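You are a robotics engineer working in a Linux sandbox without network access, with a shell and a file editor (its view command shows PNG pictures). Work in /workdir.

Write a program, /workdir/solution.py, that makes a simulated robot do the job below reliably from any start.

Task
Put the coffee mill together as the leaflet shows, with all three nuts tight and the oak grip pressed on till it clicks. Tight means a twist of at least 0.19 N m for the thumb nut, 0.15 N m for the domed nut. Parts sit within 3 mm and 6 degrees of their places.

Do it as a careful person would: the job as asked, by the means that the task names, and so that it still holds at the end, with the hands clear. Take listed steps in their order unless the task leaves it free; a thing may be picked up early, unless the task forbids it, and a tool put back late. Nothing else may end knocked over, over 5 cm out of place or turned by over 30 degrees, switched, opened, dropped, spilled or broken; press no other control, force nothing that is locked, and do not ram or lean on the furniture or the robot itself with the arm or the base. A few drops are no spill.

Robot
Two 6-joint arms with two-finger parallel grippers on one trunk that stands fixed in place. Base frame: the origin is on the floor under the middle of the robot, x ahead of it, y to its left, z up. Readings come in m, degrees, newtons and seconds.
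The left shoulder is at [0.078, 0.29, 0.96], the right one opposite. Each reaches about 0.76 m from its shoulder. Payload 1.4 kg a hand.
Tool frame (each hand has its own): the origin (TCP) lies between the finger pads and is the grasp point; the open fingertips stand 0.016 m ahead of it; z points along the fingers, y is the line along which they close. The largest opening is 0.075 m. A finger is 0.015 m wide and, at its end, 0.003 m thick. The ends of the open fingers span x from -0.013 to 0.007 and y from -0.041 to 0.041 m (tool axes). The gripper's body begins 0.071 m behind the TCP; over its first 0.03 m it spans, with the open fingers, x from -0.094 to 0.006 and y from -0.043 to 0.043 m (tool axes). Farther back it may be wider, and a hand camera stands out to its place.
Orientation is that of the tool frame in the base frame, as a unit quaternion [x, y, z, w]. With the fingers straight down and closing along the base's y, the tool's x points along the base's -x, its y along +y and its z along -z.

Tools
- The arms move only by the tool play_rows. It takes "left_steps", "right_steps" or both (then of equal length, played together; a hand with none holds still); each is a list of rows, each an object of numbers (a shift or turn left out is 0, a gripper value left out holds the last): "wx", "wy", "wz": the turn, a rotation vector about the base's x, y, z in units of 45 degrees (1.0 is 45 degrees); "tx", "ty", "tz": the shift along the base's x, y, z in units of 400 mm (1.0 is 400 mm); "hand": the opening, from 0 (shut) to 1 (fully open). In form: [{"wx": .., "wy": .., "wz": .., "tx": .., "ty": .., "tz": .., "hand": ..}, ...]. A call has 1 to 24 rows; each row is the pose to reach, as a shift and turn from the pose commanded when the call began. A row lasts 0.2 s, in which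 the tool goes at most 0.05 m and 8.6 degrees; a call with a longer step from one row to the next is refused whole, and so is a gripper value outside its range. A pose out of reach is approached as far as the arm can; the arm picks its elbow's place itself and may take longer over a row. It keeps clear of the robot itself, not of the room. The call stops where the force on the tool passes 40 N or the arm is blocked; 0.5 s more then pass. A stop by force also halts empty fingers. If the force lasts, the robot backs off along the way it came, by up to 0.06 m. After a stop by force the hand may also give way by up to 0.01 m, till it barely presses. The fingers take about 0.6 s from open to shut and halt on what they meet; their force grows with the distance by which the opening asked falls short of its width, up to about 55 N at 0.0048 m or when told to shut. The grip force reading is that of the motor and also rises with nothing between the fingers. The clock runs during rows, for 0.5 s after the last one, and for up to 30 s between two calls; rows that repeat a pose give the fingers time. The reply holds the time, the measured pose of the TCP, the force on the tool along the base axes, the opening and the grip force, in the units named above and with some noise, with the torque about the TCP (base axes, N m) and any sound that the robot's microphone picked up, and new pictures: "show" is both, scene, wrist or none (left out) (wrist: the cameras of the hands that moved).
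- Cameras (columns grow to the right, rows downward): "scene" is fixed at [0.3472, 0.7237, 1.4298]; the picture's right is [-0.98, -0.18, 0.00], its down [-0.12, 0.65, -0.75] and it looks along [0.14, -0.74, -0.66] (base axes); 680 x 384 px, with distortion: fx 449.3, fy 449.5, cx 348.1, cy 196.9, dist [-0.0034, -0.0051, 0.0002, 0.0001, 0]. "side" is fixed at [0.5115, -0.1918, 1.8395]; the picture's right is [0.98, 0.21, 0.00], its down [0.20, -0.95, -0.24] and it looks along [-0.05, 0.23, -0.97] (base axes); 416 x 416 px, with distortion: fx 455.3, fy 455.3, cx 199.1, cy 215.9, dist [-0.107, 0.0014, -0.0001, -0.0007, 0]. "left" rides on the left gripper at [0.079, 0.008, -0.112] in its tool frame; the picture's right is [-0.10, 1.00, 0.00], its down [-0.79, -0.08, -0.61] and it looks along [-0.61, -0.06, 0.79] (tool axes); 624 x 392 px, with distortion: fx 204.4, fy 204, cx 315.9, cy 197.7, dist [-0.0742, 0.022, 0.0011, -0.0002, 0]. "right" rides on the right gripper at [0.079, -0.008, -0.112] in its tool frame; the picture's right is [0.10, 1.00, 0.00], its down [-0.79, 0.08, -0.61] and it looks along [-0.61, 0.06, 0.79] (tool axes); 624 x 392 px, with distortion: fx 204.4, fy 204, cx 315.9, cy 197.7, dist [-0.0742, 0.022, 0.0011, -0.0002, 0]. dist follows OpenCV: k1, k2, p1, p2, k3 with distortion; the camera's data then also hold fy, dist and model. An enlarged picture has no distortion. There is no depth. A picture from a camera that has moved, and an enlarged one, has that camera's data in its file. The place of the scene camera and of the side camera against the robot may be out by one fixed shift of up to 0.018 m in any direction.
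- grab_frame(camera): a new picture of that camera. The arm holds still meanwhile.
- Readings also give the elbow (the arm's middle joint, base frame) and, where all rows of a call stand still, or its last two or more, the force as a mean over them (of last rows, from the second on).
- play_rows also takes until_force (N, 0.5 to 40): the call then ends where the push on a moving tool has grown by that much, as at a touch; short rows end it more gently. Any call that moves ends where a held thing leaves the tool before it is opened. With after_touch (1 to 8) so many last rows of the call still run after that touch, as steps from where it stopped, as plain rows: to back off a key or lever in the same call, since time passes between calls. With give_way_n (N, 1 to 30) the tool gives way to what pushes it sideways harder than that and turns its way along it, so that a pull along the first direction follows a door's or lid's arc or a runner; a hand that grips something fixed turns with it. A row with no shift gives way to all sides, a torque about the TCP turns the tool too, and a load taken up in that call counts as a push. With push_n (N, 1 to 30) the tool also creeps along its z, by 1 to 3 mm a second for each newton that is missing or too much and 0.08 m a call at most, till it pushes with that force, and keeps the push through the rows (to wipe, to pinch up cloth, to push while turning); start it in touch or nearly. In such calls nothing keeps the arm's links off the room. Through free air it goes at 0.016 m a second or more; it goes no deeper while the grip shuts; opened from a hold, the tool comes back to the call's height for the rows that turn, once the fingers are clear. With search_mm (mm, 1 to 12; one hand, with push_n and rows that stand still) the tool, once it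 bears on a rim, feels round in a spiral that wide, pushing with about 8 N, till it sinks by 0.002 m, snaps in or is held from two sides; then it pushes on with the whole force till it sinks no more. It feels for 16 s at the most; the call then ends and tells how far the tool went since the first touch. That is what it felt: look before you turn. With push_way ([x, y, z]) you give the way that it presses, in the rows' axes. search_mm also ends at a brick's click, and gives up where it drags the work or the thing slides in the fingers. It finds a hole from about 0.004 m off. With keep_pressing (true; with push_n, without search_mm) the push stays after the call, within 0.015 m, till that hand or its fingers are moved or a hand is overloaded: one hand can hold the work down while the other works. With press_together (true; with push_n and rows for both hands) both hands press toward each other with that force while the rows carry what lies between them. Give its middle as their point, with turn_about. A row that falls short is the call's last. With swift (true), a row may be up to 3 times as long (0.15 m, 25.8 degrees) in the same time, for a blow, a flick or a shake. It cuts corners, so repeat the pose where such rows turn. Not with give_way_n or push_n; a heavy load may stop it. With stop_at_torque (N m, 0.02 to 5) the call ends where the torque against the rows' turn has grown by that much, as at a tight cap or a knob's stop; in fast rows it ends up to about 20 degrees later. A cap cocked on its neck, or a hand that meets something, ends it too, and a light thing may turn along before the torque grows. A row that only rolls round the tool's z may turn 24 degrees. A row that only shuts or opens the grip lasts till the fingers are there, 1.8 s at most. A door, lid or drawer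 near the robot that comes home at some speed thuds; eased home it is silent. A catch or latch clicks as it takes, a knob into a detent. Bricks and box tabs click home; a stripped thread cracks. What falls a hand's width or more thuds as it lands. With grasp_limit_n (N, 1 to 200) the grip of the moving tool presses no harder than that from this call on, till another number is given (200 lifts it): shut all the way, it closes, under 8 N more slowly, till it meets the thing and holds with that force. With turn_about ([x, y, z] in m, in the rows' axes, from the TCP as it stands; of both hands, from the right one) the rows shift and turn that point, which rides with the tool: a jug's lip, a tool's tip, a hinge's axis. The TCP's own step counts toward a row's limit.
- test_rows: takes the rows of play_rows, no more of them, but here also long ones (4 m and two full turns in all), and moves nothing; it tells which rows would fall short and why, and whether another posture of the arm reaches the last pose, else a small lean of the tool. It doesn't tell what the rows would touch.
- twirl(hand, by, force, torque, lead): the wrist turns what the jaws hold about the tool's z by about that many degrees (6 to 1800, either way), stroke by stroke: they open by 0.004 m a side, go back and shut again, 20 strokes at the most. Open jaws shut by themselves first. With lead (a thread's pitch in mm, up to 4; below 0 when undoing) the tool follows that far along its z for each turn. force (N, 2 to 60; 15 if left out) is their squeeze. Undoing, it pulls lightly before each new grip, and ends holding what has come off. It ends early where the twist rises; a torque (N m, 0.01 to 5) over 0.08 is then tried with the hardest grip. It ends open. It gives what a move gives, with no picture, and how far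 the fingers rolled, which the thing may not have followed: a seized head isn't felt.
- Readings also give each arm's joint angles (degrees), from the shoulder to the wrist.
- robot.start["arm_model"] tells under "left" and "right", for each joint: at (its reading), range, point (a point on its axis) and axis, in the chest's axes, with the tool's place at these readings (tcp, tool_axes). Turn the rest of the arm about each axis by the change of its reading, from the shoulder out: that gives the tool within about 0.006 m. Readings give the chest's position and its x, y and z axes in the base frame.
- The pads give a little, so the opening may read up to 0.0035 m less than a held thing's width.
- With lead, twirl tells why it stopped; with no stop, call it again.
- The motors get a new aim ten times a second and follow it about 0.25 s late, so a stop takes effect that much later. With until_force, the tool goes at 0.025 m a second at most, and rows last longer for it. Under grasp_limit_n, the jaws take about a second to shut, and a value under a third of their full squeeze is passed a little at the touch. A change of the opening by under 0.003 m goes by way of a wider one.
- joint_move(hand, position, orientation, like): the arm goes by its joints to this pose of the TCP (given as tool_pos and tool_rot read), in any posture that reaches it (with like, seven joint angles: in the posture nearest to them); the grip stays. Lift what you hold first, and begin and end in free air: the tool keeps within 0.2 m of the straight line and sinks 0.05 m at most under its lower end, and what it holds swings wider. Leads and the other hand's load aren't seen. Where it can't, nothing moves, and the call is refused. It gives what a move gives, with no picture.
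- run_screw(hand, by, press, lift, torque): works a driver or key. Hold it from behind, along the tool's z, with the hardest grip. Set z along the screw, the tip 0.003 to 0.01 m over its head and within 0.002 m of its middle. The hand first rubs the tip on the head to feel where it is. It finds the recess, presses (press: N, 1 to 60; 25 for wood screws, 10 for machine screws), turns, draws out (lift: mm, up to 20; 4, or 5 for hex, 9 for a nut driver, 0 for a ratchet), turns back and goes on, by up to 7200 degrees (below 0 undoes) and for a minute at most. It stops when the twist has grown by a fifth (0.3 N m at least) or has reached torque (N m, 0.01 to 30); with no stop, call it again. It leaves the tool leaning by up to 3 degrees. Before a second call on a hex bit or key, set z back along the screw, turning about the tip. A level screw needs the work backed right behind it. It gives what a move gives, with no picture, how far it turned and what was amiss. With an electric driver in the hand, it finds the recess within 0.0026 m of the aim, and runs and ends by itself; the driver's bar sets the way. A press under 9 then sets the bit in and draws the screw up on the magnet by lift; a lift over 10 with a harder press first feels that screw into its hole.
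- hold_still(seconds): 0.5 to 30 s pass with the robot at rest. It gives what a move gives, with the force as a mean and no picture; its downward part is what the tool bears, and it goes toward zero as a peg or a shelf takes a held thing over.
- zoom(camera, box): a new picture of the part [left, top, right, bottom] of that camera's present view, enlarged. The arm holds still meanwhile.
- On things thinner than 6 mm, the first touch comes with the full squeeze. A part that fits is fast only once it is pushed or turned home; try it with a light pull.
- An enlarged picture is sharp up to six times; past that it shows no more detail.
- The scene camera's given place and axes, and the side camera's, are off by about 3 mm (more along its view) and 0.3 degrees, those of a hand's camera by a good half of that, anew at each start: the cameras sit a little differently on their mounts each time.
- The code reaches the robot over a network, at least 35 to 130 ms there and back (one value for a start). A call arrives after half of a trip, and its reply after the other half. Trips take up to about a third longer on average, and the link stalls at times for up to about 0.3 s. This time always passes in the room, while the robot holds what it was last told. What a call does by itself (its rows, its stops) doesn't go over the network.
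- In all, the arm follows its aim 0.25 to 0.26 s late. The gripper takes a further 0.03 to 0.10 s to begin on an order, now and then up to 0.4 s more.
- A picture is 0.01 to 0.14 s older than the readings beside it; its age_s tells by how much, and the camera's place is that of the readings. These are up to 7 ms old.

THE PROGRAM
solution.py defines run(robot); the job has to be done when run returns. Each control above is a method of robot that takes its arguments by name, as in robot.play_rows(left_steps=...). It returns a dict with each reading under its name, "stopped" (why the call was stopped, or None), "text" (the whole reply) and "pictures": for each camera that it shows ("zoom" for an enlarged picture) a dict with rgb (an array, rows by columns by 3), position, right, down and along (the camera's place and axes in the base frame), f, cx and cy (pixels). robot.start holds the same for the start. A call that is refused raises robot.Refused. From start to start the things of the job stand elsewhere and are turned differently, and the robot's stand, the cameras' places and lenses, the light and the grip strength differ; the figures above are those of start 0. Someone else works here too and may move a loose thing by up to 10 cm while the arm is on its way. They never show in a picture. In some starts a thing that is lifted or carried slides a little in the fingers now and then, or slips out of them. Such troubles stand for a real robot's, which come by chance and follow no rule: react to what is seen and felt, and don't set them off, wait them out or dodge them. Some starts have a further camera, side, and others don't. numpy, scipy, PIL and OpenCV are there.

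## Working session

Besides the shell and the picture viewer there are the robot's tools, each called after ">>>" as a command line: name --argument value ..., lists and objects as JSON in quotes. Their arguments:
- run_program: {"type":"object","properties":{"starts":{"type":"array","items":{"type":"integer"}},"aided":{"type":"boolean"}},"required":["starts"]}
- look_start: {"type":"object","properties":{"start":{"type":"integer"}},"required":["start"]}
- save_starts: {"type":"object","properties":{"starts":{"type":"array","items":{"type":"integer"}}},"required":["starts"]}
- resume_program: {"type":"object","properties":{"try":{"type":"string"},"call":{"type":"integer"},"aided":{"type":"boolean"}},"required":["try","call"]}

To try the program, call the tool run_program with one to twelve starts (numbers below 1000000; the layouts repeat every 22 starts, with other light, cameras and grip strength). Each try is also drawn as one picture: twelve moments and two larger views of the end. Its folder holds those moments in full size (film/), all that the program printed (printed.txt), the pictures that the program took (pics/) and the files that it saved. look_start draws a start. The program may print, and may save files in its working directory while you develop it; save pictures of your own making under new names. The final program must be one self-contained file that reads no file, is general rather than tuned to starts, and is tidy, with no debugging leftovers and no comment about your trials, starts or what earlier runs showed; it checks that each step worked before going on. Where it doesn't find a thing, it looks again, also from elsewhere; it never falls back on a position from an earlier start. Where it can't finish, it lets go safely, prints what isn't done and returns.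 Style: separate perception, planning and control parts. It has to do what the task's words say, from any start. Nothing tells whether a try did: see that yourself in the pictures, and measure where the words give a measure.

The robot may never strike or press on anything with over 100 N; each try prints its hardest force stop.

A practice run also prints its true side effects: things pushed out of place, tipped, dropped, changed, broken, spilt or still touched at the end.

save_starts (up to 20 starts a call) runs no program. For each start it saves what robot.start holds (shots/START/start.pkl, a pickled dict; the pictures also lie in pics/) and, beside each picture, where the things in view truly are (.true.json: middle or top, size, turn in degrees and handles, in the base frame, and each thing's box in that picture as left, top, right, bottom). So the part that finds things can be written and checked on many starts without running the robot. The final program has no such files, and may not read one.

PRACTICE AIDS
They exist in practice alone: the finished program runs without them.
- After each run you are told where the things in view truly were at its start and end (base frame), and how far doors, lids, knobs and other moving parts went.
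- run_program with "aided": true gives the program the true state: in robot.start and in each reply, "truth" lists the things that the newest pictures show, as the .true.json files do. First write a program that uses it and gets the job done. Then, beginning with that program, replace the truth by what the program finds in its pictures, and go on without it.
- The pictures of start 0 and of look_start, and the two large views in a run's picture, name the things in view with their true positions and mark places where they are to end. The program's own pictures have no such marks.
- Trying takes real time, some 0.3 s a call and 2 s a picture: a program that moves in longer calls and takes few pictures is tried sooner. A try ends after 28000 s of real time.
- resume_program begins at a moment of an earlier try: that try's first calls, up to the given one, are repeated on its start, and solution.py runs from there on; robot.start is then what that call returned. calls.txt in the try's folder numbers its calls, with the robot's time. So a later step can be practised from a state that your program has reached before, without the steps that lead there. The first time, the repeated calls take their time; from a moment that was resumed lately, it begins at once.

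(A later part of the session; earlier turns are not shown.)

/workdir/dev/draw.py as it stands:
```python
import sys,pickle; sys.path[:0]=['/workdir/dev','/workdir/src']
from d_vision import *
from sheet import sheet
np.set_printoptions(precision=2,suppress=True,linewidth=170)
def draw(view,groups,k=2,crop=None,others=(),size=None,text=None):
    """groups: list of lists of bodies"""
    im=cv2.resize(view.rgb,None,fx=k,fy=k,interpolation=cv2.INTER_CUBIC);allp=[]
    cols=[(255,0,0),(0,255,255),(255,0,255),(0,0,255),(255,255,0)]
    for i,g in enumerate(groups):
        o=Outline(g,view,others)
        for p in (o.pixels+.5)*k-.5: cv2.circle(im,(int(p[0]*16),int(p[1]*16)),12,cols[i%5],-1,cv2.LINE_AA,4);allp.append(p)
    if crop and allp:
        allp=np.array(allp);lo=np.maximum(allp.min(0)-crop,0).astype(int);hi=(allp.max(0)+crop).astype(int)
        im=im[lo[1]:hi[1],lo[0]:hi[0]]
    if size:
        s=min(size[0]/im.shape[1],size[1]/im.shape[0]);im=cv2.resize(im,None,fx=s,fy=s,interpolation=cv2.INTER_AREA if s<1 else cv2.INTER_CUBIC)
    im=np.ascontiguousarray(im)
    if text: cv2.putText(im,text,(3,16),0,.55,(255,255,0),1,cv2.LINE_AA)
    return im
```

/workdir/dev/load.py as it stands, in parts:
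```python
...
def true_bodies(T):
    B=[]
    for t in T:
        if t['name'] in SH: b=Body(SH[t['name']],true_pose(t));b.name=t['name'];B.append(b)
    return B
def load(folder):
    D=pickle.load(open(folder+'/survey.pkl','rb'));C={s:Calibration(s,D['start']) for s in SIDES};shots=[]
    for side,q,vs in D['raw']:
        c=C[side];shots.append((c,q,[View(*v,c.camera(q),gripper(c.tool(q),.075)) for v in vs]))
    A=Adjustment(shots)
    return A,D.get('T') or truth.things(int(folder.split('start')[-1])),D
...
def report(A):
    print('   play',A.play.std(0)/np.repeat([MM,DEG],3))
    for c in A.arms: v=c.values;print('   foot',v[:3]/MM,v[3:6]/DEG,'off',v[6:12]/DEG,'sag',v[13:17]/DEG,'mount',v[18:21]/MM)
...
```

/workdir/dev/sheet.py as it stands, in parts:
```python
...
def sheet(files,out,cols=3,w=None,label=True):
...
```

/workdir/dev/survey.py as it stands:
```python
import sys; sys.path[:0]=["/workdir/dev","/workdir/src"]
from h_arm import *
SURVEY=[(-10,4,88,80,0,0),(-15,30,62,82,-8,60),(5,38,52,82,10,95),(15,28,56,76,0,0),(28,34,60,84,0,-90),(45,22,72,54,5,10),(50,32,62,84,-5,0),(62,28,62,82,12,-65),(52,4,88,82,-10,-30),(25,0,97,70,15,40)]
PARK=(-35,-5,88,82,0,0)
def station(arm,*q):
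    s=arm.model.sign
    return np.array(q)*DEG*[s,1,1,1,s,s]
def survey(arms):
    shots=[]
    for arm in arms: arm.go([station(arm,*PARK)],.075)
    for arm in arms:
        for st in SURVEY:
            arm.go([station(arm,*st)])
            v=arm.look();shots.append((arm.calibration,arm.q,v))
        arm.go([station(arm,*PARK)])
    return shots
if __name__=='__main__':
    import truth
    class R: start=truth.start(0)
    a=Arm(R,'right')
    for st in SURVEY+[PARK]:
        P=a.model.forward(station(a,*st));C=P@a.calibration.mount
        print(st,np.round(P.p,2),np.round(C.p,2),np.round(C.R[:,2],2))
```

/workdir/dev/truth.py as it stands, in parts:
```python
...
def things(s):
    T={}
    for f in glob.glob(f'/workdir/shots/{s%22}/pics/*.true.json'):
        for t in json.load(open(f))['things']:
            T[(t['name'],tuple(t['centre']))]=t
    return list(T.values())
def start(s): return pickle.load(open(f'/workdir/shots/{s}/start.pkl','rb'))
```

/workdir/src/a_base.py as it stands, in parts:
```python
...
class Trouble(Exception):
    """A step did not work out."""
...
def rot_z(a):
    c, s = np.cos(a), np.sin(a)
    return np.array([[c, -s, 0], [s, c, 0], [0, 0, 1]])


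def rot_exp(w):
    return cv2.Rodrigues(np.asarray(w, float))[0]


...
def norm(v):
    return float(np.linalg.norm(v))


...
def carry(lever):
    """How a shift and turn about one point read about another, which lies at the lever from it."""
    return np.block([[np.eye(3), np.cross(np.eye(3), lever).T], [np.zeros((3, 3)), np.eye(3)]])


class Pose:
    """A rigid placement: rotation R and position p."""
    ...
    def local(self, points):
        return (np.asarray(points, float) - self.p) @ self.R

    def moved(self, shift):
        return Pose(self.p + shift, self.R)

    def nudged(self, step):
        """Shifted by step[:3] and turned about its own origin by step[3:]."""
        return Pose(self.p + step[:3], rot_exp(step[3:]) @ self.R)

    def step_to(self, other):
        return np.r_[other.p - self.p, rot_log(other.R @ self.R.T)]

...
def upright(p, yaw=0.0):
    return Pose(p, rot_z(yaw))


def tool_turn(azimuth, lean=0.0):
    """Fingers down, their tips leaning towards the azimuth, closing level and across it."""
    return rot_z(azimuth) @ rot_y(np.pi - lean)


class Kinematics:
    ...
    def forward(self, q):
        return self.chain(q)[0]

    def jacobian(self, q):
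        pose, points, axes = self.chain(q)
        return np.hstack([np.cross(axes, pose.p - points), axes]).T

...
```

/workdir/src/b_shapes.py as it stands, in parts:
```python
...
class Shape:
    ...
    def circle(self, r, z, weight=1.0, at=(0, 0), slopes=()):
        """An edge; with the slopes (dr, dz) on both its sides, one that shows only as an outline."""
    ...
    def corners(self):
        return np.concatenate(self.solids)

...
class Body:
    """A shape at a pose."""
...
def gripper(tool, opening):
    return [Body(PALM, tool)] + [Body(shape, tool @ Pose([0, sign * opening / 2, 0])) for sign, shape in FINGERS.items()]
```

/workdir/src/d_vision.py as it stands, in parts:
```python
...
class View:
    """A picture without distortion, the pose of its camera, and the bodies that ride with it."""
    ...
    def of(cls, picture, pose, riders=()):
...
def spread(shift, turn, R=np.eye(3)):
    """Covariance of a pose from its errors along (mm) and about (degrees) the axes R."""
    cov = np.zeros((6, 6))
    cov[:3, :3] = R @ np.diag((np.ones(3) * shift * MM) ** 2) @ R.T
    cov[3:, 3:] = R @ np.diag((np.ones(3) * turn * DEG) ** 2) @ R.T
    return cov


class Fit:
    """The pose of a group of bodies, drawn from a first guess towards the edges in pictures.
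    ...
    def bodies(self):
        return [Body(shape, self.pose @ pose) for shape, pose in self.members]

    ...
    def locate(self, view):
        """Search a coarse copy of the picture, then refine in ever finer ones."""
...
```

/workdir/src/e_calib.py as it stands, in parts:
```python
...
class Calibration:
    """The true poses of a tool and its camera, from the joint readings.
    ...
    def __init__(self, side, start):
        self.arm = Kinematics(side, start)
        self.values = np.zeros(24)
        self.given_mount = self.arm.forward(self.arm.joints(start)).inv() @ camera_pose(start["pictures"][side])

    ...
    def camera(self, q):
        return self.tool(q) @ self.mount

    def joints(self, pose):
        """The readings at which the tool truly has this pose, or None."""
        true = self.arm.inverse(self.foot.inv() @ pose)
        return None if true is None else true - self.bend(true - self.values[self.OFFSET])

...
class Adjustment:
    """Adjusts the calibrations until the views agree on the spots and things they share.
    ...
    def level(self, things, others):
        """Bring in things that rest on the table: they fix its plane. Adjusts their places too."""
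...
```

```bash
cd /workdir; cat > src/h_arm.py <<'EOF'
from e_calib import *


# ======================================================================================
# Control: one arm
# ======================================================================================

class Arm:
    """Moves an arm and takes its pictures.

    The joints trail their aims by their friction, so each aim leads its goal in the way of travel."""

    FRICTION = np.array([0.23, 0.65, 0.35, 0.15, 0.22, 0.22]) * DEG
    WIDEST = 0.075

    def __init__(self, robot, side):
        self.robot, self.side = robot, side
        self.calibration = Calibration(side, robot.start)
        self.model = self.calibration.arm
        self.lens = robot.start["pictures"][side]
        self.read(robot.start)
        self.goal, self.lead = self.q, np.zeros(6)

    def read(self, reply):
        self.reply = reply
        self.q = self.model.joints(reply)
        self.opening = reply[self.side + "_opening"]
        self.force = np.array(reply[self.side + "_force"])

    @property
    def tool(self):
        return self.calibration.tool(self.q)

    @property
    def wanted(self):
        return self.calibration.tool(self.goal)

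    def between(self, a, b, pace):
        """Joint angles from a to b, in steps no longer than the pace."""
        moves = [self.model.jacobian(q) @ (b - a) for q in (a, (a + b) / 2, b)]
        n = int(max(max(norm(d[:3]), norm(d[3:]) / (170 * DEG)) for d in moves) / pace) + 1
        return [a + (b - a) * k / n for k in range(1, n + 1)]

    def play(self, path, opening=None, pace=0.045, rest=1, touching=False, **options):
        """Run through a list of joint goals. Returns why the robot stopped early, or None."""
        aim = self.goal + self.lead
        aims = [aim]
        for goal in path:
            self.lead = np.where(np.abs(goal - self.goal) > 1e-4, np.sign(goal - self.goal) * self.FRICTION, self.lead)
            if len(aims) == 1 and pace < 0.02:
                aims.append(self.goal + self.lead)
            for q in self.between(self.goal, goal, pace):
                aims += self.between(aims[-1], q + self.lead, 0.048)
            self.goal = goal
        aims = aims[1:] + aims[-1:] * rest
        for first in range(0, len(aims), 24):
            origin, rows = self.model.forward(aim), []
            for aim in aims[first:first + 24]:
                step = origin.step_to(self.model.forward(aim)) / np.repeat([0.4, 45 * DEG], 3)
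                rows.append(dict(zip(("tx", "ty", "tz", "wx", "wy", "wz"), step.tolist())))
                if opening is not None:
                    rows[-1]["hand"] = float(np.clip(opening / self.WIDEST, 0, 1))
            self.read(self.robot.play_rows(**{self.side + "_steps": rows}, **options))
            if self.reply["stopped"]:
                self.goal = self.q
                return self.reply["stopped"]
        if not touching:
            self.goal = self.q
        return None

    def line(self, *poses, **options):
        """Carry the tool along straight lines."""
        path, here = [], self.wanted
        for pose in poses:
            step = here.step_to(pose)
            n = int(norm(step[:3]) / 0.015 + norm(step[3:]) / (5 * DEG)) + 1
            path += [self.calibration.joints(here.nudged(step * k / n)) for k in range(1, n + 1)]
            here = pose
        if any(q is None for q in path):
            raise Trouble("the arm does not reach")
        return self.play(path, **options)

    def nudge(self, point, shift, **options):
        """Move a point near the tool sideways by a little, with the wrist, whose friction is least."""
        J = (carry(point - self.tool.p) @ self.model.jacobian(self.q))[:2, 3:5]
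        step = np.linalg.solve(J.T @ J + 1e-4 * np.eye(2), J.T @ shift[:2])
        step[np.abs(step) * np.linalg.norm(J, axis=0) < 0.15 * MM] = 0
        return self.play([self.goal + np.r_[0, 0, 0, step, 0]], pace=0.01, **options)

    def grip(self, opening, force=200, touching=True):
        return self.play([], opening, rest=2, touching=touching, grasp_limit_n=force)

    def view(self, picture):
        return View.of(picture, self.calibration.camera(self.q), gripper(self.tool, self.opening))

    def look(self, points=None, most=6.0):
        """A picture, enlarged to the points if there are any."""
        if points is None:
            reply = self.robot.grab_frame(camera=self.side)
            return self.view(reply["pictures"][self.side])
        size = np.array(self.lens["rgb"].shape[1::-1])
        c = self.calibration.camera(self.q).local(points)
        c = np.clip(c[:, :2] / np.maximum(c[:, 2:], 0.02), -1.6, 1.6)
        square = (c ** 2).sum(1, keepdims=True)
        k1, k2 = self.lens["dist"][:2]
        pixels = np.clip(c * (1 + k1 * square + k2 * square ** 2) * self.lens["f"] + [self.lens["cx"], self.lens["cy"]], 0, size)
        box = size * np.clip((np.ptp(pixels, axis=0) / size).max(), 1 / most, 1)
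        corner = np.clip((pixels.min(0) + pixels.max(0) - box) / 2, 0, size - box)
        reply = self.robot.zoom(camera=self.side, box=[int(x) for x in (*corner, *(corner + box))])
        return self.view(reply["pictures"]["zoom"])
EOF
cat > dev/lab.py <<'EOF'
"""helpers for physics experiments"""
from load import *
from h_arm import *
from survey import SURVEY,PARK,station
import io,copyreg
class Counted:
    def __init__(s,robot,n=0): s.r=robot;s.n=n;s.start=robot.start;s.Refused=robot.Refused
    def __getattr__(s,k):
        f=getattr(s.r,k)
        def call(**kw):
            s.n+=1;return f(**kw)
        return call
SHAPES={k:v for k,v in globals().items() if isinstance(v,Shape)};SHAPES.update({f'F{k}':v for k,v in FINGERS.items()})
class P(pickle.Pickler):
    def persistent_id(s,o):
        if isinstance(o,Counted): return 'robot'
        if isinstance(o,Shape):
            for k,v in SHAPES.items():
                if v is o: return k
def save(robot,state,tag=''):
    with open(f'state_{robot.n}.pkl','wb') as f: P(f).dump(state)
    print('saved',robot.n,tag)
def restore(robot,folder,n):
    robot=Counted(robot,n)
    class U(pickle.Unpickler):
        def persistent_load(s,k): return robot if k=='robot' else SHAPES[k]
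    return robot,U(open(f'/workdir/runs/{folder}/state_{n}.pkl','rb')).load()
def begin(robot):
    robot=Counted(robot);arms={s:Arm(robot,s) for s in SIDES};shots=[]
    T=truth.things(int(os.getcwd().split('start')[-1]))
    for arm in arms.values(): arm.play([station(arm,*PARK)],.075)
    for arm in arms.values():
        for st in SURVEY:
            arm.play([station(arm,*st)])
            vs=[arm.look()]+[arm.view(robot.zoom(camera=arm.side,box=b)['pictures']['zoom']) for b in([32,50,312,226],[312,50,592,226])]
            shots.append((arm.calibration,arm.q,vs))
        arm.play([station(arm,*PARK)])
    A=Adjustment(shots);B=true_bodies(T);A.level([b for b in B if b.pose.tilt<.1 and b.pose.p[2]<.742],[])
    report(A)
    return robot,(arms,B)
PICS=[]
def named(B,name): return [b for b in B if b.name==name]
def around(bodies,m=.008):
    c=np.concatenate([b.pose(b.shape.corners[::3]) for b in bodies]);return np.concatenate([c+d for d in np.r_[np.eye(3),-np.eye(3)]*m])
def see(arm,bodies,cov,others=(),points=None,text='',m=.008,keep=True):
    v=arm.look(around(bodies,m) if points is None else points);f=Fit(bodies,cov,others).locate(v)
    d=bodies[0].pose.step_to(f.pose)/np.repeat([MM,DEG],3)
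    print(f'  see {text} q {f.quality:.2f} n {f.shown:.0f} d',d,'sd',np.sqrt(np.diag(f.cov))/np.repeat([MM,DEG],3))
    if keep: PICS.append(draw(v,[f.bodies],1,others=others,text=f'{len(PICS)} {text}'))
    return f
def snap(arm,points=None,text=''):
    v=arm.look(points);im=v.rgb.copy();cv2.putText(im,f'{len(PICS)} {text}',(3,16),0,.55,(255,255,0),1,cv2.LINE_AA);PICS.append(im)
def dump(cols=3,w=480):
    if PICS: sheet(PICS,'sheet.png',cols,w)
def outward(arm,p): return np.arctan2(*(p-arm.model.base)[1::-1])
def status(arm,text=''):
    print(f'  {text}: short',arm.tool.step_to(arm.wanted)/np.repeat([MM,DEG],3),'F',arm.force,'open %.1f'%(arm.opening/MM),arm.reply['stopped'] or '',[l for l in arm.reply['text'].split('\n') if 'sound' in l.lower() or 'heard' in l.lower()])
def travel(arm,pose,z=1.0,opening=None):
    a=arm.tool;path=[]
    for P_ in(a,pose):
        for zz in np.arange(z,P_.p[2],-.01):
            q=arm.calibration.joints(Pose([*P_.p[:2],zz],P_.R))
            if q is not None and (q>arm.model.low+.05).all() and (q<arm.model.high-.05).all() and q[2]>.45: path.append(q);break
    s=arm.play(path+[arm.calibration.joints(pose.moved(UP*.01))],opening)
    if s: print('STOP',s)
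    arm.line(pose,pace=.01)
EOF
cd dev; python3 - <<'EOF'
from lab import *
for s in range(22):
    T=truth.things(s);b=[t for t in T if t['name']=='mill box'][0];d=[t for t in T if t['name']=='grounds drawer'][0]
    c=np.array(b['centre'][:2]);print(s,c,b['yaw'],'L %.2f R %.2f'%(norm(c-[.06,.3]),norm(c-[.06,-.3])),'drawer',d['centre'][:2],d['yaw'])
EOF
```

```text
0 [0.53 0.12] -94.0 L 0.50 R 0.63 drawer [0.43, 0.301] -89.0
1 [0.55 0.18] 95.0 L 0.50 R 0.68 drawer [0.364, 0.328] -96.0
2 [0.49 0.04] 11.0 L 0.50 R 0.55 drawer [0.372, 0.254] -114.0
3 [0.39 0.2 ] -50.0 L 0.34 R 0.59 drawer [0.222, 0.277] -42.0
4 [0.45 0.14] -89.0 L 0.42 R 0.59 drawer [0.352, 0.293] -87.0
5 [0.48 0.27] 136.0 L 0.42 R 0.71 drawer [0.235, 0.313] -50.0
6 [0.49 0.09] -41.0 L 0.48 R 0.58 drawer [0.276, 0.138] -21.0
7 [ 0.51 -0.21] -89.0 L 0.68 R 0.45 drawer [0.323, 0.012] -89.0
8 [0.51 0.06] -90.0 L 0.51 R 0.57 drawer [0.396, 0.28] -100.0
9 [0.51 0.06] -86.0 L 0.51 R 0.57 drawer [0.362, 0.229] -107.0
10 [0.5  0.04] -98.0 L 0.51 R 0.56 drawer [0.362, 0.264] -83.0
11 [0.53 0.03] 177.0 L 0.54 R 0.57 drawer [0.485, 0.304] -86.0
12 [0.46 0.17] 137.0 L 0.42 R 0.61 drawer [0.256, 0.111] -44.0
13 [0.42 0.17] -44.0 L 0.38 R 0.59 drawer [0.252, 0.25] -47.0
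14 [0.51 0.06] -90.0 L 0.51 R 0.57 drawer [0.347, 0.234] -88.0
15 [0.51 0.06] -90.0 L 0.51 R 0.57 drawer [0.391, 0.271] -105.0
16 [0.57 0.1 ] 52.0 L 0.55 R 0.65 drawer [0.361, 0.273] -96.0
17 [0.46 0.12] -47.0 L 0.44 R 0.58 drawer [0.246, 0.214] -62.0
18 [0.56 0.07] -100.0 L 0.55 R 0.63 drawer [0.459, 0.273] -108.0
19 [0.44 0.15] -46.0 L 0.41 R 0.59 drawer [0.253, 0.237] -37.0
20 [0.42 0.12] 133.0 L 0.41 R 0.55 drawer [0.219, 0.134] -50.0
21 [ 0.54 -0.19] -46.0 L 0.69 R 0.50 drawer [0.309, -0.05] -80.0
```

```bash
cd /workdir/dev; python3 - <<'EOF'
from lab import *
for s in (3,13,19,20):
    print(s,'; '.join('%s %.2f,%.2f %s%.2f'%(t['name'].split()[-1],*t['centre'][:2],*min((('L',norm(np.array(t['centre'][:2])-[.06,.3])),('R',norm(np.array(t['centre'][:2])-[.06,-.3]))),key=lambda x:x[1])) for t in truth.things(s) if t['name'] in SH))
EOF
```

```text
3 box 0.39,0.20 L0.34; drawer 0.22,0.28 L0.16; burr 0.46,0.37 L0.40; spindle 0.59,0.21 L0.54; hopper 0.33,0.50 L0.33; bridge 0.78,0.16 L0.74; spring 0.36,0.36 L0.30; wheel 0.43,0.02 L0.46; collar 0.57,-0.06 R0.56; crank 0.51,-0.02 R0.53; spacer 0.57,0.07 L0.56; spacer 0.63,0.11 L0.60; nut 0.26,0.07 L0.31; grip 0.52,0.12 L0.49; nut 0.46,0.10 L0.45; nut 0.59,0.29 L0.53
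13 box 0.42,0.17 L0.38; drawer 0.25,0.25 L0.20; burr 0.52,0.26 L0.46; spindle 0.60,0.08 L0.58; hopper 0.33,0.39 L0.29; bridge 0.55,-0.06 R0.55; spring 0.40,0.03 L0.43; wheel 0.51,0.06 L0.50; collar 0.44,-0.06 R0.45; crank 0.29,0.03 L0.35; spacer 0.64,0.16 L0.59; spacer 0.71,0.09 L0.68; nut 0.52,-0.13 R0.49; grip 0.44,0.01 L0.48; nut 0.38,-0.10 R0.38; nut 0.57,0.14 L0.54
19 box 0.44,0.15 L0.41; drawer 0.25,0.24 L0.20; burr 0.53,0.28 L0.47; spindle 0.57,0.08 L0.55; hopper 0.41,0.36 L0.35; bridge 0.57,-0.02 R0.58; spring 0.47,-0.06 R0.48; wheel 0.64,-0.12 R0.61; collar 0.60,0.22 L0.55; crank 0.30,0.07 L0.34; spacer 0.41,-0.07 R0.42; spacer 0.70,0.05 L0.69; nut 0.27,0.00 L0.36; grip 0.23,0.05 L0.31; nut 0.49,-0.01 R0.52; nut 0.48,0.05 L0.49
20 box 0.42,0.12 L0.41; drawer 0.22,0.13 L0.23; burr 0.29,0.42 L0.26; spindle 0.65,0.05 L0.64; hopper 0.40,0.30 L0.34; bridge 0.59,-0.12 R0.56; spring 0.47,-0.04 R0.49; wheel 0.44,-0.14 R0.41; collar 0.58,0.13 L0.54; crank 0.53,0.00 L0.56; spacer 0.42,-0.07 R0.43; spacer 0.48,-0.17 R0.44; nut 0.50,-0.21 R0.45; grip 0.50,0.24 L0.44; nut 0.29,0.06 L0.33; nut 0.34,-0.07 R0.36
```

```bash
cd /workdir; cat >> dev/lab.py <<'EOF'
def pick(arm,b,B,az,lean,h,width,force=15,at=(0,0),spare=.018):
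    G=lambda:Pose(b.pose([*at,h]),tool_turn(az,lean));O=[x for x in B if x is not b]
    travel(arm,G().moved(UP*.05),opening=width+spare)
    b.pose=upright(see(arm,[b],spread([4,4,2],[.3,.3,3]),O,text='hover',m=.015).pose.p,b.pose.yaw)
    arm.line(G(),pace=.012);status(arm,'down')
    b.pose=see(arm,[b],spread([1.5,1.5,1],[.4,.4,3]),O,text='at',keep=False).pose
    print('   part in tool',arm.tool.local(b.pose([*at,h]))/MM)
    before=arm.tool.inv()@b.pose
    arm.grip(0,force);status(arm,'grip')
    arm.line(arm.wanted.moved(UP*.04),pace=.01)
    return hold(arm,b,before,True)
def hold(arm,b,rel,first=False,keep=True):
    b.pose=arm.tool@rel
    f=see(arm,[b],spread([1.5,1.5,1.5] if first else .7,[1,2,1] if first else .7,arm.tool.R),text='held',keep=keep)
    b.pose=f.pose;rel=arm.tool.inv()@b.pose;print('   held',rel.p/MM,'tilt %.2f'%(b.pose.tilt/DEG),'axis.y %.2f'%(rel.R[1,2]/DEG),'open %.1f'%(arm.opening/MM))
    return rel
def aimed(arm,rel,p,R=None):
    """tool pose that has the held part upright at p, turned as little as may be"""
    now=arm.tool@rel
    return (upright(p,now.yaw) if R is None else Pose(p,R))@rel.inv()
def insert(arm,b,rel,group,seat,entry,az,lean,yaw=None,final=True):
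    """group[0] is the reference; seat, entry in its frame (mm)"""
    ref=group[0];at=lambda z:ref.pose(np.array([*seat[:2],z])*MM)
    def goal(z,R):
        part=R@rel.R;k=np.cross(part[:,2],ref.pose.R[:,2]);part=rot_exp(k)@part
        if yaw is not None: part=ref.pose.R@rot_z(yaw)
        return Pose(at(z),part)@rel.inv()
    def sight(cov,text,keep):
        f=see(arm,group,cov,[Body(b.shape,arm.tool@rel)],text=text,keep=keep,m=.002)
        for g,n in zip(group,f.bodies): g.pose=n.pose
    R=tool_turn(az,lean)
    travel(arm,goal(entry+20,R),1.03)
    rel=hold(arm,b,rel,keep=False);sight(spread(3,.5),'box',False)
    arm.line(goal(entry+3,R),pace=.005)
    for k in range(5):
        sight(spread(1,.3),'box',k==0)
        part=arm.tool@rel;err=ref.pose.local(part.p)/MM-[*seat[:2],entry];print('  ERR',err,'tilt %.2f'%((ref.pose.inv()@part).tilt/DEG))
        if norm(err[:2])<.4: break
        arm.nudge(part.p,at(entry)-part.p)
    arm.line(arm.wanted.moved(-ref.pose.R[:,2]*(err[2]+5)*MM),pace=.002,touching=True);status(arm,'in')
    sight(spread(1,.3),'box',False);rel=hold(arm,b,rel);print('  NOW',ref.pose.local(b.pose.p)/MM-[*seat[:2],entry])
    if final:
        arm.line(arm.wanted.moved(-ref.pose.R[:,2]*(entry-5-seat[2]+1)*MM),pace=.006,touching=True);status(arm,'home')
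        sight(spread(1,.3),'box',False);rel=hold(arm,b,rel);print('  END',ref.pose.local(b.pose.p)/MM-seat)
    return rel
EOF
cat > solution.py <<'EOF'
import sys; sys.path[:0]=['/workdir/dev','/workdir/src']
from lab import *
def run(robot):
    robot,state=begin(robot);arms,B=state;save(robot,state,'surveyed')
    try:
        arm=arms['left'];box=named(B,'mill box')[0]
        nut=min(named(B,'thumb nut'),key=lambda b:norm(b.pose.p-[.46,.1,.74]))
        rel=pick(arm,nut,B,outward(arm,nut.pose.p),0,.019,.024)
        save(robot,(state,rel),'picked')
        rel=insert(arm,nut,rel,[box],[54,0,140],151,outward(arm,box.pose.p),0,final=False)
        save(robot,(state,rel),'on')
        r=robot.twirl(hand='left',by=360,force=15,torque=.25,lead=1.0);print(r['text']);arm.read(r);arm.goal=arm.q
        see(arm,[box],spread(2,1),text='box');see(arm,[nut],spread(2,1),[box],text='nut');print(box.pose.local(nut.pose.p)/MM)
    finally: dump()
EOF
```

```text
(no output)
```

>>> run_program --starts '[3]'

```text
start 3: the program ran to its end; ended at 130 s after 106 calls; force stops 0; side effects: none; picture: runs/015_start3/film.png
truly, at the start (base frame, m): mill box middle [0.386, 0.197, 0.816], turned -50.0 degrees; grounds drawer middle [0.222, 0.277, 0.763], turned -42.0 degrees; ring burr middle [0.456, 0.366, 0.75], turned -115.0 degrees; burr spindle middle [0.594, 0.206, 0.82], turned -49.0 degrees; copper hopper middle [0.326, 0.496, 0.76], turned -123.0 degrees; iron bridge middle [0.782, 0.161, 0.748], turned 42.0 degrees; coil spring middle [0.356, 0.364, 0.748], turned -61.0 degrees; grind wheel middle [0.43, 0.019, 0.746], turned -128.0 degrees; nylon collar middle [0.568, -0.064, 0.745], turned -171.0 degrees; iron crank middle [0.514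, -0.024, 0.757], turned 27.0 degrees; long brass spacer middle [0.569, 0.074, 0.761], turned 174.0 degrees; long brass spacer middle [0.633, 0.106, 0.761], turned -109.0 degrees; domed nut middle [0.264, 0.07, 0.751], turned -67.0 degrees; oak grip middle [0.517, 0.125, 0.758], turned 27.0 degrees; thumb nut middle [0.461, 0.105, 0.746], turned 27.0 degrees; thumb nut middle [0.586, 0.294, 0.746], turned 67.0 degrees
truly, at the end (base frame, m): mill box middle [0.386, 0.197, 0.816], turned -49.0 degrees; grounds drawer middle [0.222, 0.277, 0.763], turned -42.0 degrees; ring burr middle [0.456, 0.366, 0.75], turned -115.0 degrees; burr spindle middle [0.594, 0.206, 0.82], turned -49.0 degrees; copper hopper middle [0.326, 0.496, 0.76], turned -123.0 degrees; iron bridge middle [0.782, 0.161, 0.748], turned 42.0 degrees; coil spring middle [0.356, 0.364, 0.748], turned -61.0 degrees; grind wheel middle [0.43, 0.019, 0.746], turned -128.0 degrees; nylon collar middle [0.568, -0.064, 0.745], turned -171.0 degrees; iron crank middle [0.514, -0.024, 0.757], turned 27.0 degrees; long brass spacer middle [0.569, 0.074, 0.761], turned 174.0 degrees; long brass spacer middle [0.633, 0.106, 0.761], turned -109.0 degrees; domed nut middle [0.264, 0.07, 0.751], turned -67.0 degrees; oak grip middle [0.517, 0.125, 0.758], turned 27.0 degrees; thumb nut middle [0.423, 0.158, 0.893], turned 40.0 degrees; thumb nut middle [0.586, 0.294, 0.746], turned 67.0 degrees
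 -2.27]
saved 84 surveyed
  see hover q 0.68 n 79 d [ 2.78  0.55 -1.7   0.26  0.02  0.05] sd [0.1  0.07 0.2  0.19 0.19 3.  ]
  down: short [0. 0. 0. 0. 0. 0.] F [0.2 0.4 0.9] open 42.0  []
  see at q 0.66 n 76 d [-1.25 -1.93 -0.71  0.58  0.4  -0.01] sd [0.08 0.05 0.12 0.15 0.15 2.99]
   part in tool [1.86 0.02 3.79]
  grip: short [ 1.38 -0.42  4.11  0.13 -0.17 -0.05] F [0.9 0.1 1.3] open 24.1  []
  see held q 0.60 n 73 d [ 1.74 -0.27  4.54  0.14 -0.07 -0.  ] sd [0.08 0.05 0.12 0.17 0.15 1.  ]
   held [ 0.53  0.62 18.26] tilt 0.89 axis.y -0.45 open 24.1
saved 92 picked
  see held q 0.66 n 73 d [-0.05  0.03  0.11  0.12 -0.03 -0.  ] sd [0.08 0.04 0.11 0.17 0.14 0.7 ]
   held [ 0.6   0.64 18.15] tilt 0.29 axis.y -0.58 open 24.1
  see box q 0.75 n 406 d [-0.38 -1.81  0.7  -0.32  0.32 -0.17] sd [0.11 0.1  0.12 0.07 0.06 0.05]
  see box q 0.78 n 395 d [ 0.43  1.56 -0.2  -0.04  0.13  0.19] sd [0.1  0.1  0.1  0.07 0.06 0.05]
  ERR [ 0.53 -0.87  3.56] tilt 0.40
  see box q 0.78 n 395 d [-0.12  0.52  0.11  0.14  0.06 -0.01] sd [0.1  0.11 0.1  0.07 0.07 0.05]
  ERR [-0.02 -0.24  3.58] tilt 0.56
  in: short [ 0.65  1.23 -0.72 -0.   -0.01 -0.  ] F [-1.2 -0.4  0.8] open 24.1  []
  see box q 0.77 n 390 d [-0.21 -1.22 -0.38 -0.01 -0.01 -0.12] sd [0.11 0.11 0.1  0.08 0.07 0.05]
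  see held q 0.67 n 73 d [-0.04  0.    0.08  0.   -0.03  0.  ] sd [0.09 0.05 0.12 0.18 0.14 0.7 ]
   held [ 0.63  0.63 18.06] tilt 0.03 axis.y -0.59 open 24.1
  NOW [-0.3  -0.5  -3.83]
saved 103 on
t: 129.6
left_tool_pos: [0.4231, 0.1576, 0.8951]
left_tool_rot: [0.128, 0.991, -0.025, 0.002]
left_force: [1.2, 0.5, -0.4]
left_mean force: [-0.84, 0.21, -0.99]
left_ft_torque: [-0.01, 0.01, 0.03]
left_opening: 0.0384
left_grip_force: 0.0
left_joint angles: [19.7, 37.3, 0.0, 74.2, 67.6, 87.2, 5.0]
left_elbow: [0.2301, 0.2392, 1.1701]
right_tool_pos: [0.2691, -0.4474, 1.0729]
right_tool_rot: [0.298, 0.945, -0.042, 0.129]
right_force: [1.2, 0.4, -0.7]
right_mean force: [0.02, -0.23, -0.2]
right_ft_torque: [-0.03, 0.01, 0.0]
right_opening: 0.075
right_grip_force: 0.0
right_joint angles: [-35.1, -4.5, 0.0, 86.6, 82.3, 90.1, -0.1]
right_elbow: [0.0588, -0.3, 1.223]
chest position: [0.0, -0.0001, 0.96]
chest axes: [[1.0, 0.0, 0.0], [0.0, 1.0, 0.0], [0.0, 0.0, 1.0]]
fingers rolled: 360.0
strokes: 4
  see box q 0.73 n 388 d [ 0.89  1.27  0.19  0.21 -0.2   0.19] sd [0.13 0.11 0.1  0.07 0.08 0.05]
  see nut q 0.69 n 77 d [ 1.04  0.91 -1.92  0.3   0.51  0.  ] sd [0.08 0.04 0.1  0.14 0.13 1.  ]
[ 53.7   -0.5  147.17]
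```

View /workdir/runs/015_start3/sheet.png

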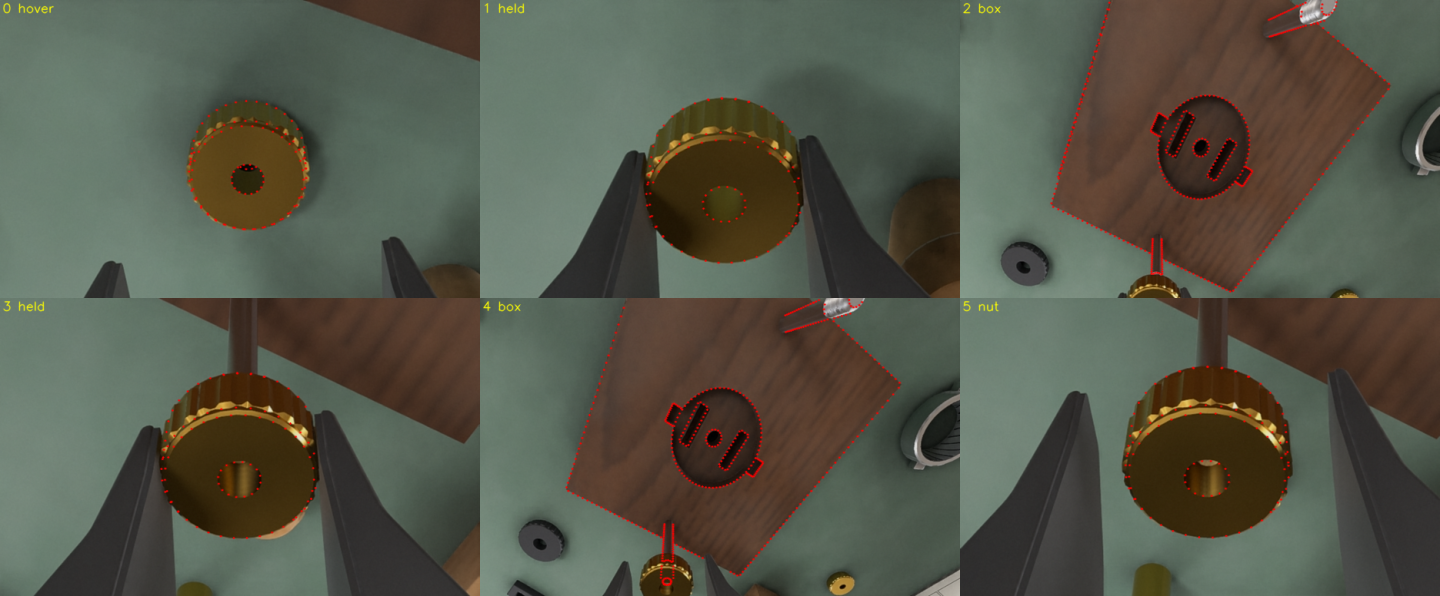

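```bash
cd /workdir; cat >> dev/lab.py <<'EOF'
def extra(r):
    skip=('left_','right_','chest','t:')
    return ' | '.join(l for l in r['text'].split('\n') if not l.startswith(skip))
def twirl(arm,**kw):
    z=arm.tool.p.copy();t=arm.reply['t'];r=arm.robot.twirl(hand=arm.side,**kw);arm.read(r);arm.goal=arm.q;arm.lead=0*arm.q
    print('  twirl',kw,extra(r),'moved',(arm.tool.p-z)/MM,'dt %.1f'%(r['t']-t),'open %.1f'%(arm.opening/MM))
def where(arm,b,ref,text='',keep=False):
    v=arm.look(around([ref],.002));f=Fit([ref],spread(2,1),[b]).locate(v);ref.pose=f.pose
    v=arm.look(around([b],.01));g=Fit([b],spread(3,2),[ref]).locate(v);b.pose=g.pose
    if keep: PICS.append(draw(v,[g.bodies],1,others=[ref],text=f'{len(PICS)} {text}'))
    print('  where',text,ref.pose.local(b.pose.p)/MM,'tilt %.1f'%((ref.pose.inv()@b.pose).tilt/DEG),'q %.2f %.2f'%(f.quality,g.quality),'ref',ref.pose.p/MM,'%.1f'%(ref.pose.yaw/DEG))
EOF
cat > solution.py <<'EOF'
import sys; sys.path[:0]=['/workdir/dev','/workdir/src']
from lab import *
def run(robot):
    robot,((arms,B),rel)=restore(robot,'015_start3',103)
    try:
        arm=arms['left'];box=named(B,'mill box')[0]
        nut=max(named(B,'thumb nut'),key=lambda b:b.pose.p[2])
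        for k in range(3):
            arm.line(arm.wanted.moved(-UP*.003),pace=.002,touching=True);status(arm,'push');where(arm,nut,box)
        twirl(arm,by=360,force=15,torque=.25,lead=1.0);where(arm,nut,box,keep=True)
        twirl(arm,by=720,force=15,torque=.25,lead=2.0);where(arm,nut,box,keep=True)
        twirl(arm,by=1800,force=15,torque=.25,lead=1.0);where(arm,nut,box,keep=True)
        arm.line(arm.wanted.moved(UP*.05),opening=.05)
        for dz,pace in((-.03,.012),(.03,.012),(-.03,.004)):
            T=arm.wanted.moved(UP*dz);arm.line(T,pace=pace,touching=True);print('move',dz,(arm.q-arm.goal)/DEG)
            for k in range(2): arm.read(robot.hold_still(seconds=.7));print('  hold',(arm.q-arm.goal)/DEG)
            arm.play([],rest=3,touching=True);print('  rows',(arm.q-arm.goal)/DEG)
            arm.grip(.03,15);print('  grip',(arm.q-arm.goal)/DEG);arm.grip(.05,15,False)
    finally: dump()
EOF
```

```text
(no output)
```

>>> resume_program --try "015_start3" --call 103

```text
start 3: the program ran to its end; ended at 298 s after 37 calls; force stops 0; side effects: none; picture: runs/016_start3/film.png
truly, at the start (base frame, m): mill box middle [0.386, 0.197, 0.816], turned -50.0 degrees; grounds drawer middle [0.222, 0.277, 0.763], turned -42.0 degrees; ring burr middle [0.456, 0.366, 0.75], turned -115.0 degrees; burr spindle middle [0.594, 0.206, 0.82], turned -49.0 degrees; copper hopper middle [0.326, 0.496, 0.76], turned -123.0 degrees; iron bridge middle [0.782, 0.161, 0.748], turned 42.0 degrees; coil spring middle [0.356, 0.364, 0.748], turned -61.0 degrees; grind wheel middle [0.43, 0.019, 0.746], turned -128.0 degrees; nylon collar middle [0.568, -0.064, 0.745], turned -171.0 degrees; iron crank middle [0.514, -0.024, 0.757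], turned 27.0 degrees; long brass spacer middle [0.569, 0.074, 0.761], turned 174.0 degrees; long brass spacer middle [0.633, 0.106, 0.761], turned -109.0 degrees; domed nut middle [0.264, 0.07, 0.751], turned -67.0 degrees; oak grip middle [0.517, 0.125, 0.758], turned 27.0 degrees; thumb nut middle [0.461, 0.105, 0.746], turned 27.0 degrees; thumb nut middle [0.586, 0.294, 0.746], turned 67.0 degrees
truly, at the end (base frame, m): mill box middle [0.387, 0.197, 0.816], turned -49.0 degrees; grounds drawer middle [0.222, 0.277, 0.763], turned -42.0 degrees; ring burr middle [0.456, 0.366, 0.75], turned -115.0 degrees; burr spindle middle [0.594, 0.206, 0.82], turned -49.0 degrees; copper hopper middle [0.326, 0.496, 0.76], turned -123.0 degrees; iron bridge middle [0.782, 0.161, 0.748], turned 42.0 degrees; coil spring middle [0.356, 0.364, 0.748], turned -61.0 degrees; grind wheel middle [0.43, 0.019, 0.746], turned -128.0 degrees; nylon collar middle [0.568, -0.064, 0.745], turned -171.0 degrees; iron crank middle [0.514, -0.024, 0.757], turned 27.0 degrees; long brass spacer middle [0.569, 0.074, 0.761], turned 174.0 degrees; long brass spacer middle [0.633, 0.106, 0.761], turned -109.0 degrees; domed nut middle [0.264, 0.07, 0.751], turned -67.0 degrees; oak grip middle [0.517, 0.125, 0.758], turned 27.0 degrees; thumb nut middle [0.424, 0.158, 0.889], turned -49.0 degrees; thumb nut middle [0.586, 0.294, 0.746], turned 67.0 degrees
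  push: short [ 0.15  1.63 -2.44  0.05  0.13  0.02] F [0.1 0.  2.5] open 24.1  []
  where  [ 53.92  -0.4  145.99] tilt 0.8 q 0.78 0.66 ref [387.16 199.32 740.12] -49.6
  push: short [ 0.14  1.71 -5.28  0.05  0.13  0.02] F [0.5 0.  3.3] open 24.1  []
  where  [ 54.13  -0.3  145.71] tilt 0.9 q 0.78 0.66 ref [387.23 199.09 740.03] -49.6
  push: short [ 0.07  1.53 -8.24  0.19  0.49  0.01] F [1.6 0.5 6.3] open 24.1  []
  where  [ 53.71  -0.6  146.3 ] tilt 0.9 q 0.77 0.67 ref [387.32 199.25 740.  ] -49.6
  twirl {'by': 360, 'force': 15, 'torque': 0.25, 'lead': 1.0} fingers rolled: 360.0 | strokes: 4 moved [  1.27   0.91 -14.08] dt 28.5 open 38.4
  where  [ 53.83  -0.01 145.42] tilt 0.6 q 0.80 0.68 ref [388.6  200.65 740.48] -49.4
  twirl {'by': 720, 'force': 15, 'torque': 0.25, 'lead': 2.0} fingers rolled: 720.0 | strokes: 6 moved [  0.41  -1.66 -23.19] dt 58.0 open 38.6
  where  [ 53.71  -0.08 143.59] tilt 0.9 q 0.81 0.68 ref [388.44 199.61 740.31] -49.3
  twirl {'by': 1800, 'force': 15, 'torque': 0.25, 'lead': 1.0} fingers rolled: 830.0 | strokes: 6 moved [  0.92   1.21 -22.84] dt 75.7 open 74.7
  where  [ 54.35  -0.16 140.76] tilt 0.4 q 0.79 0.65 ref [390.26 198.65 740.68] -49.0
move -0.03 [-0.31 -0.22  0.01  0.6   0.03 -0.11]
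  hold [-0.31 -0.22  0.02  0.61  0.03 -0.11]
  hold [-0.31 -0.21  0.02  0.6   0.04 -0.11]
  rows [-0.33 -0.21  0.04  0.6   0.03 -0.07]
  grip [-0.25 -0.18  0.26  0.38  0.04 -0.09]
move 0.03 [ 0.2  -0.03  0.13 -0.32 -0.02  0.18]
  hold [ 0.19 -0.05  0.13 -0.34 -0.02  0.11]
  hold [ 0.19 -0.07  0.13 -0.34 -0.01  0.1 ]
  rows [ 0.2  -0.08  0.11 -0.34 -0.01  0.11]
  grip [ 0.17 -0.37  0.05 -0.32 -0.    0.19]
move -0.03 [-0.21  0.69 -0.84  0.54  0.   -0.13]
  hold [-0.21  0.7  -0.83  0.53  0.01 -0.13]
  hold [-0.21  0.71 -0.82  0.53  0.01 -0.13]
  rows [-0.21  0.71 -0.82  0.52  0.01 -0.13]
  grip [-0.15  0.83 -0.04 -0.31  0.02 -0.16]
```

```bash
cd /workdir; cat > solution.py <<'EOF'
import sys; sys.path[:0]=['/workdir/dev','/workdir/src']
from lab import *
def run(robot):
    rng=np.random.default_rng(1);log=[]
    arms=[Arm(robot,s) for s in SIDES];Arm.FRICTION=np.zeros(6)
    for arm in arms: arm.play([station(arm,*PARK)],.075,touching=True)
    for arm in arms:
        for pi,st in enumerate([(5,22,80,78,0,0),(5,55,35,60,0,0)]):
            q0=station(arm,*st);arm.play([q0],touching=True)
            for k in range(45):
                d=rng.choice([-1,1],6)*np.exp(rng.uniform(np.log(.15),np.log(3),6))*DEG*(rng.random(6)<.7)
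                d=np.where(np.abs(arm.goal+d-q0)>4*DEG,-d,d);pace=rng.choice([.003,.04])
                arm.play([arm.goal+d],touching=True,pace=pace if k%2 else .04);log.append((arm.side,pi,'move',arm.goal,arm.q,pace if k%2 else .04))
                if k%3==2:
                    o=.03 if arm.opening>.045 else .06;m=k//3%3
                    if m==0: arm.play([],o,rest=2,touching=True)
                    elif m==1: arm.play([],o,rest=2,touching=True,grasp_limit_n=15)
                    else: arm.play([],None,rest=5,touching=True)
                    log.append((arm.side,pi,['hand','limit','rest'][m],arm.goal,arm.q,0))
        if arm.side=='left':
            arm.play([station(arm,5,22,80,78,0,0)],touching=True)
            twirl(arm,by=360,force=15);twirl(arm,by=360,force=15,lead=1.);twirl(arm,by=90,force=15,lead=1.)
        arm.play([station(arm,*PARK)],touching=True)
    pickle.dump(log,open('log.pkl','wb'))
EOF
```

```text
(no output)
```

>>> run_program --starts '[3]'

```text
start 3: the program ran to its end; ended at 374 s after 252 calls; force stops 0; side effects: none; picture: runs/017_start3/film.png
truly, at the start (base frame, m): mill box middle [0.386, 0.197, 0.816], turned -50.0 degrees; grounds drawer middle [0.222, 0.277, 0.763], turned -42.0 degrees; ring burr middle [0.456, 0.366, 0.75], turned -115.0 degrees; burr spindle middle [0.594, 0.206, 0.82], turned -49.0 degrees; copper hopper middle [0.326, 0.496, 0.76], turned -123.0 degrees; iron bridge middle [0.782, 0.161, 0.748], turned 42.0 degrees; coil spring middle [0.356, 0.364, 0.748], turned -61.0 degrees; grind wheel middle [0.43, 0.019, 0.746], turned -128.0 degrees; nylon collar middle [0.568, -0.064, 0.745], turned -171.0 degrees; iron crank middle [0.514, -0.024, 0.757], turned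 27.0 degrees; long brass spacer middle [0.569, 0.074, 0.761], turned 174.0 degrees; long brass spacer middle [0.633, 0.106, 0.761], turned -109.0 degrees; domed nut middle [0.264, 0.07, 0.751], turned -67.0 degrees; oak grip middle [0.517, 0.125, 0.758], turned 27.0 degrees; thumb nut middle [0.461, 0.105, 0.746], turned 27.0 degrees; thumb nut middle [0.586, 0.294, 0.746], turned 67.0 degrees
truly, at the end (base frame, m): mill box middle [0.386, 0.197, 0.816], turned -50.0 degrees; grounds drawer middle [0.222, 0.277, 0.763], turned -42.0 degrees; ring burr middle [0.456, 0.366, 0.75], turned -115.0 degrees; burr spindle middle [0.594, 0.205, 0.82], turned -48.0 degrees; copper hopper middle [0.326, 0.496, 0.76], turned -123.0 degrees; iron bridge middle [0.782, 0.161, 0.748], turned 42.0 degrees; coil spring middle [0.356, 0.364, 0.748], turned -61.0 degrees; grind wheel middle [0.43, 0.019, 0.746], turned -128.0 degrees; nylon collar middle [0.568, -0.064, 0.745], turned -171.0 degrees; iron crank middle [0.514, -0.024, 0.757], turned 27.0 degrees; long brass spacer middle [0.569, 0.074, 0.761], turned 174.0 degrees; long brass spacer middle [0.633, 0.106, 0.761], turned -109.0 degrees; domed nut middle [0.264, 0.07, 0.751], turned -67.0 degrees; oak grip middle [0.517, 0.125, 0.758], turned 27.0 degrees; thumb nut middle [0.461, 0.105, 0.746], turned 27.0 degrees; thumb nut middle [0.586, 0.294, 0.746], turned 67.0 degrees
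  twirl {'by': 360, 'force': 15} fingers rolled: 0.0 | strokes: 0 | stopped: the jaws are shut, and hold nothing moved [-3.1  -0.59  0.2 ] dt 5.7 open 0.0
  twirl {'by': 360, 'force': 15, 'lead': 1.0} fingers rolled: 0.0 | strokes: 0 | stopped: the jaws are shut, and hold nothing moved [0.07 0.   0.  ] dt 2.2 open 0.0
  twirl {'by': 90, 'force': 15, 'lead': 1.0} fingers rolled: 0.0 | strokes: 0 | stopped: the jaws are shut, and hold nothing moved [ 0.   -0.    0.07] dt 2.1 open 0.0
```

```bash
cd /workdir/dev; cat > plot.py <<'EOF'
import numpy as np,cv2
def scatter(series,xr,yr,title='',size=(300,240)):
    W,H=size;im=np.full((H,W,3),255,np.uint8);f=lambda x,y:(int((x-xr[0])/(xr[1]-xr[0])*W),int(H-(y-yr[0])/(yr[1]-yr[0])*H))
    cv2.line(im,f(xr[0],0),f(xr[1],0),(180,180,180));cv2.line(im,f(0,yr[0]),f(0,yr[1]),(180,180,180))
    for (x,y),c in zip(series,[(0,0,255),(255,0,0),(0,160,0),(200,0,200),(0,0,0),(255,150,0)]):
        for a,b in zip(x,y): cv2.circle(im,f(a,b),2,c,-1)
    cv2.putText(im,title,(3,12),0,.4,(0,0,0),1);return im
EOF
python3 - <<'EOF'
from lab import *
from plot import scatter
L=pickle.load(open('/workdir/runs/017_start3/log.pkl','rb'));ims=[]
for side in SIDES:
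  for pi in(0,1):
    l=[x for x in L if x[0]==side and x[1]==pi];A=np.array([x[3] for x in l])/DEG;Q=np.array([x[4] for x in l])/DEG;K=np.array([x[2] for x in l])[1:];pc=np.array([x[5] for x in l])[1:]
    x=A[1:]-Q[:-1];y=A[1:]-Q[1:]
    for j in range(6): ims.append(scatter([(x[m,j],y[m,j]) for m in((K=='move')&(pc>.01),(K=='move')&(pc<.01),K=='hand',K=='limit',K=='rest')],(-3,3),(-1.2,1.2),f'{side} {pi} J{j+1}'))
    for k in('hand','limit','rest'): print(side,pi,k,np.abs(x-y)[K==k].mean(0),np.abs(x-y)[K==k].max(0))
sheet(ims,'v.png',6)
EOF
```

```text
left 0 hand [0.06 0.13 0.21 0.12 0.11 0.08] [0.22 0.49 0.41 0.41 0.29 0.31]
left 0 limit [0.08 0.04 0.05 0.07 0.1  0.07] [0.2  0.14 0.22 0.18 0.2  0.18]
left 0 rest [0.01 0.01 0.01 0.01 0.   0.  ] [0.01 0.05 0.04 0.02 0.01 0.  ]
left 1 hand [0.07 0.22 0.36 0.21 0.15 0.04] [0.15 0.43 0.78 0.4  0.41 0.1 ]
left 1 limit [0.03 0.02 0.22 0.13 0.15 0.07] [0.06 0.04 1.   0.54 0.45 0.17]
left 1 rest [0.   0.01 0.02 0.01 0.   0.  ] [0.02 0.01 0.05 0.03 0.02 0.  ]
right 0 hand [0.06 0.03 0.07 0.06 0.02 0.13] [0.13 0.11 0.12 0.23 0.09 0.21]
right 0 limit [0.04 0.05 0.01 0.04 0.08 0.08] [0.13 0.15 0.03 0.1  0.28 0.28]
right 0 rest [0.01 0.   0.01 0.01 0.02 0.  ] [0.03 0.01 0.02 0.01 0.09 0.01]
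right 1 hand [0.05 0.35 0.6  0.42 0.09 0.13] [0.08 0.97 1.15 1.09 0.18 0.32]
right 1 limit [0.04 0.12 0.37 0.28 0.08 0.04] [0.08 0.38 1.3  0.86 0.12 0.1 ]
right 1 rest [0.01 0.02 0.03 0.01 0.01 0.  ] [0.04 0.03 0.07 0.02 0.06 0.01]
```

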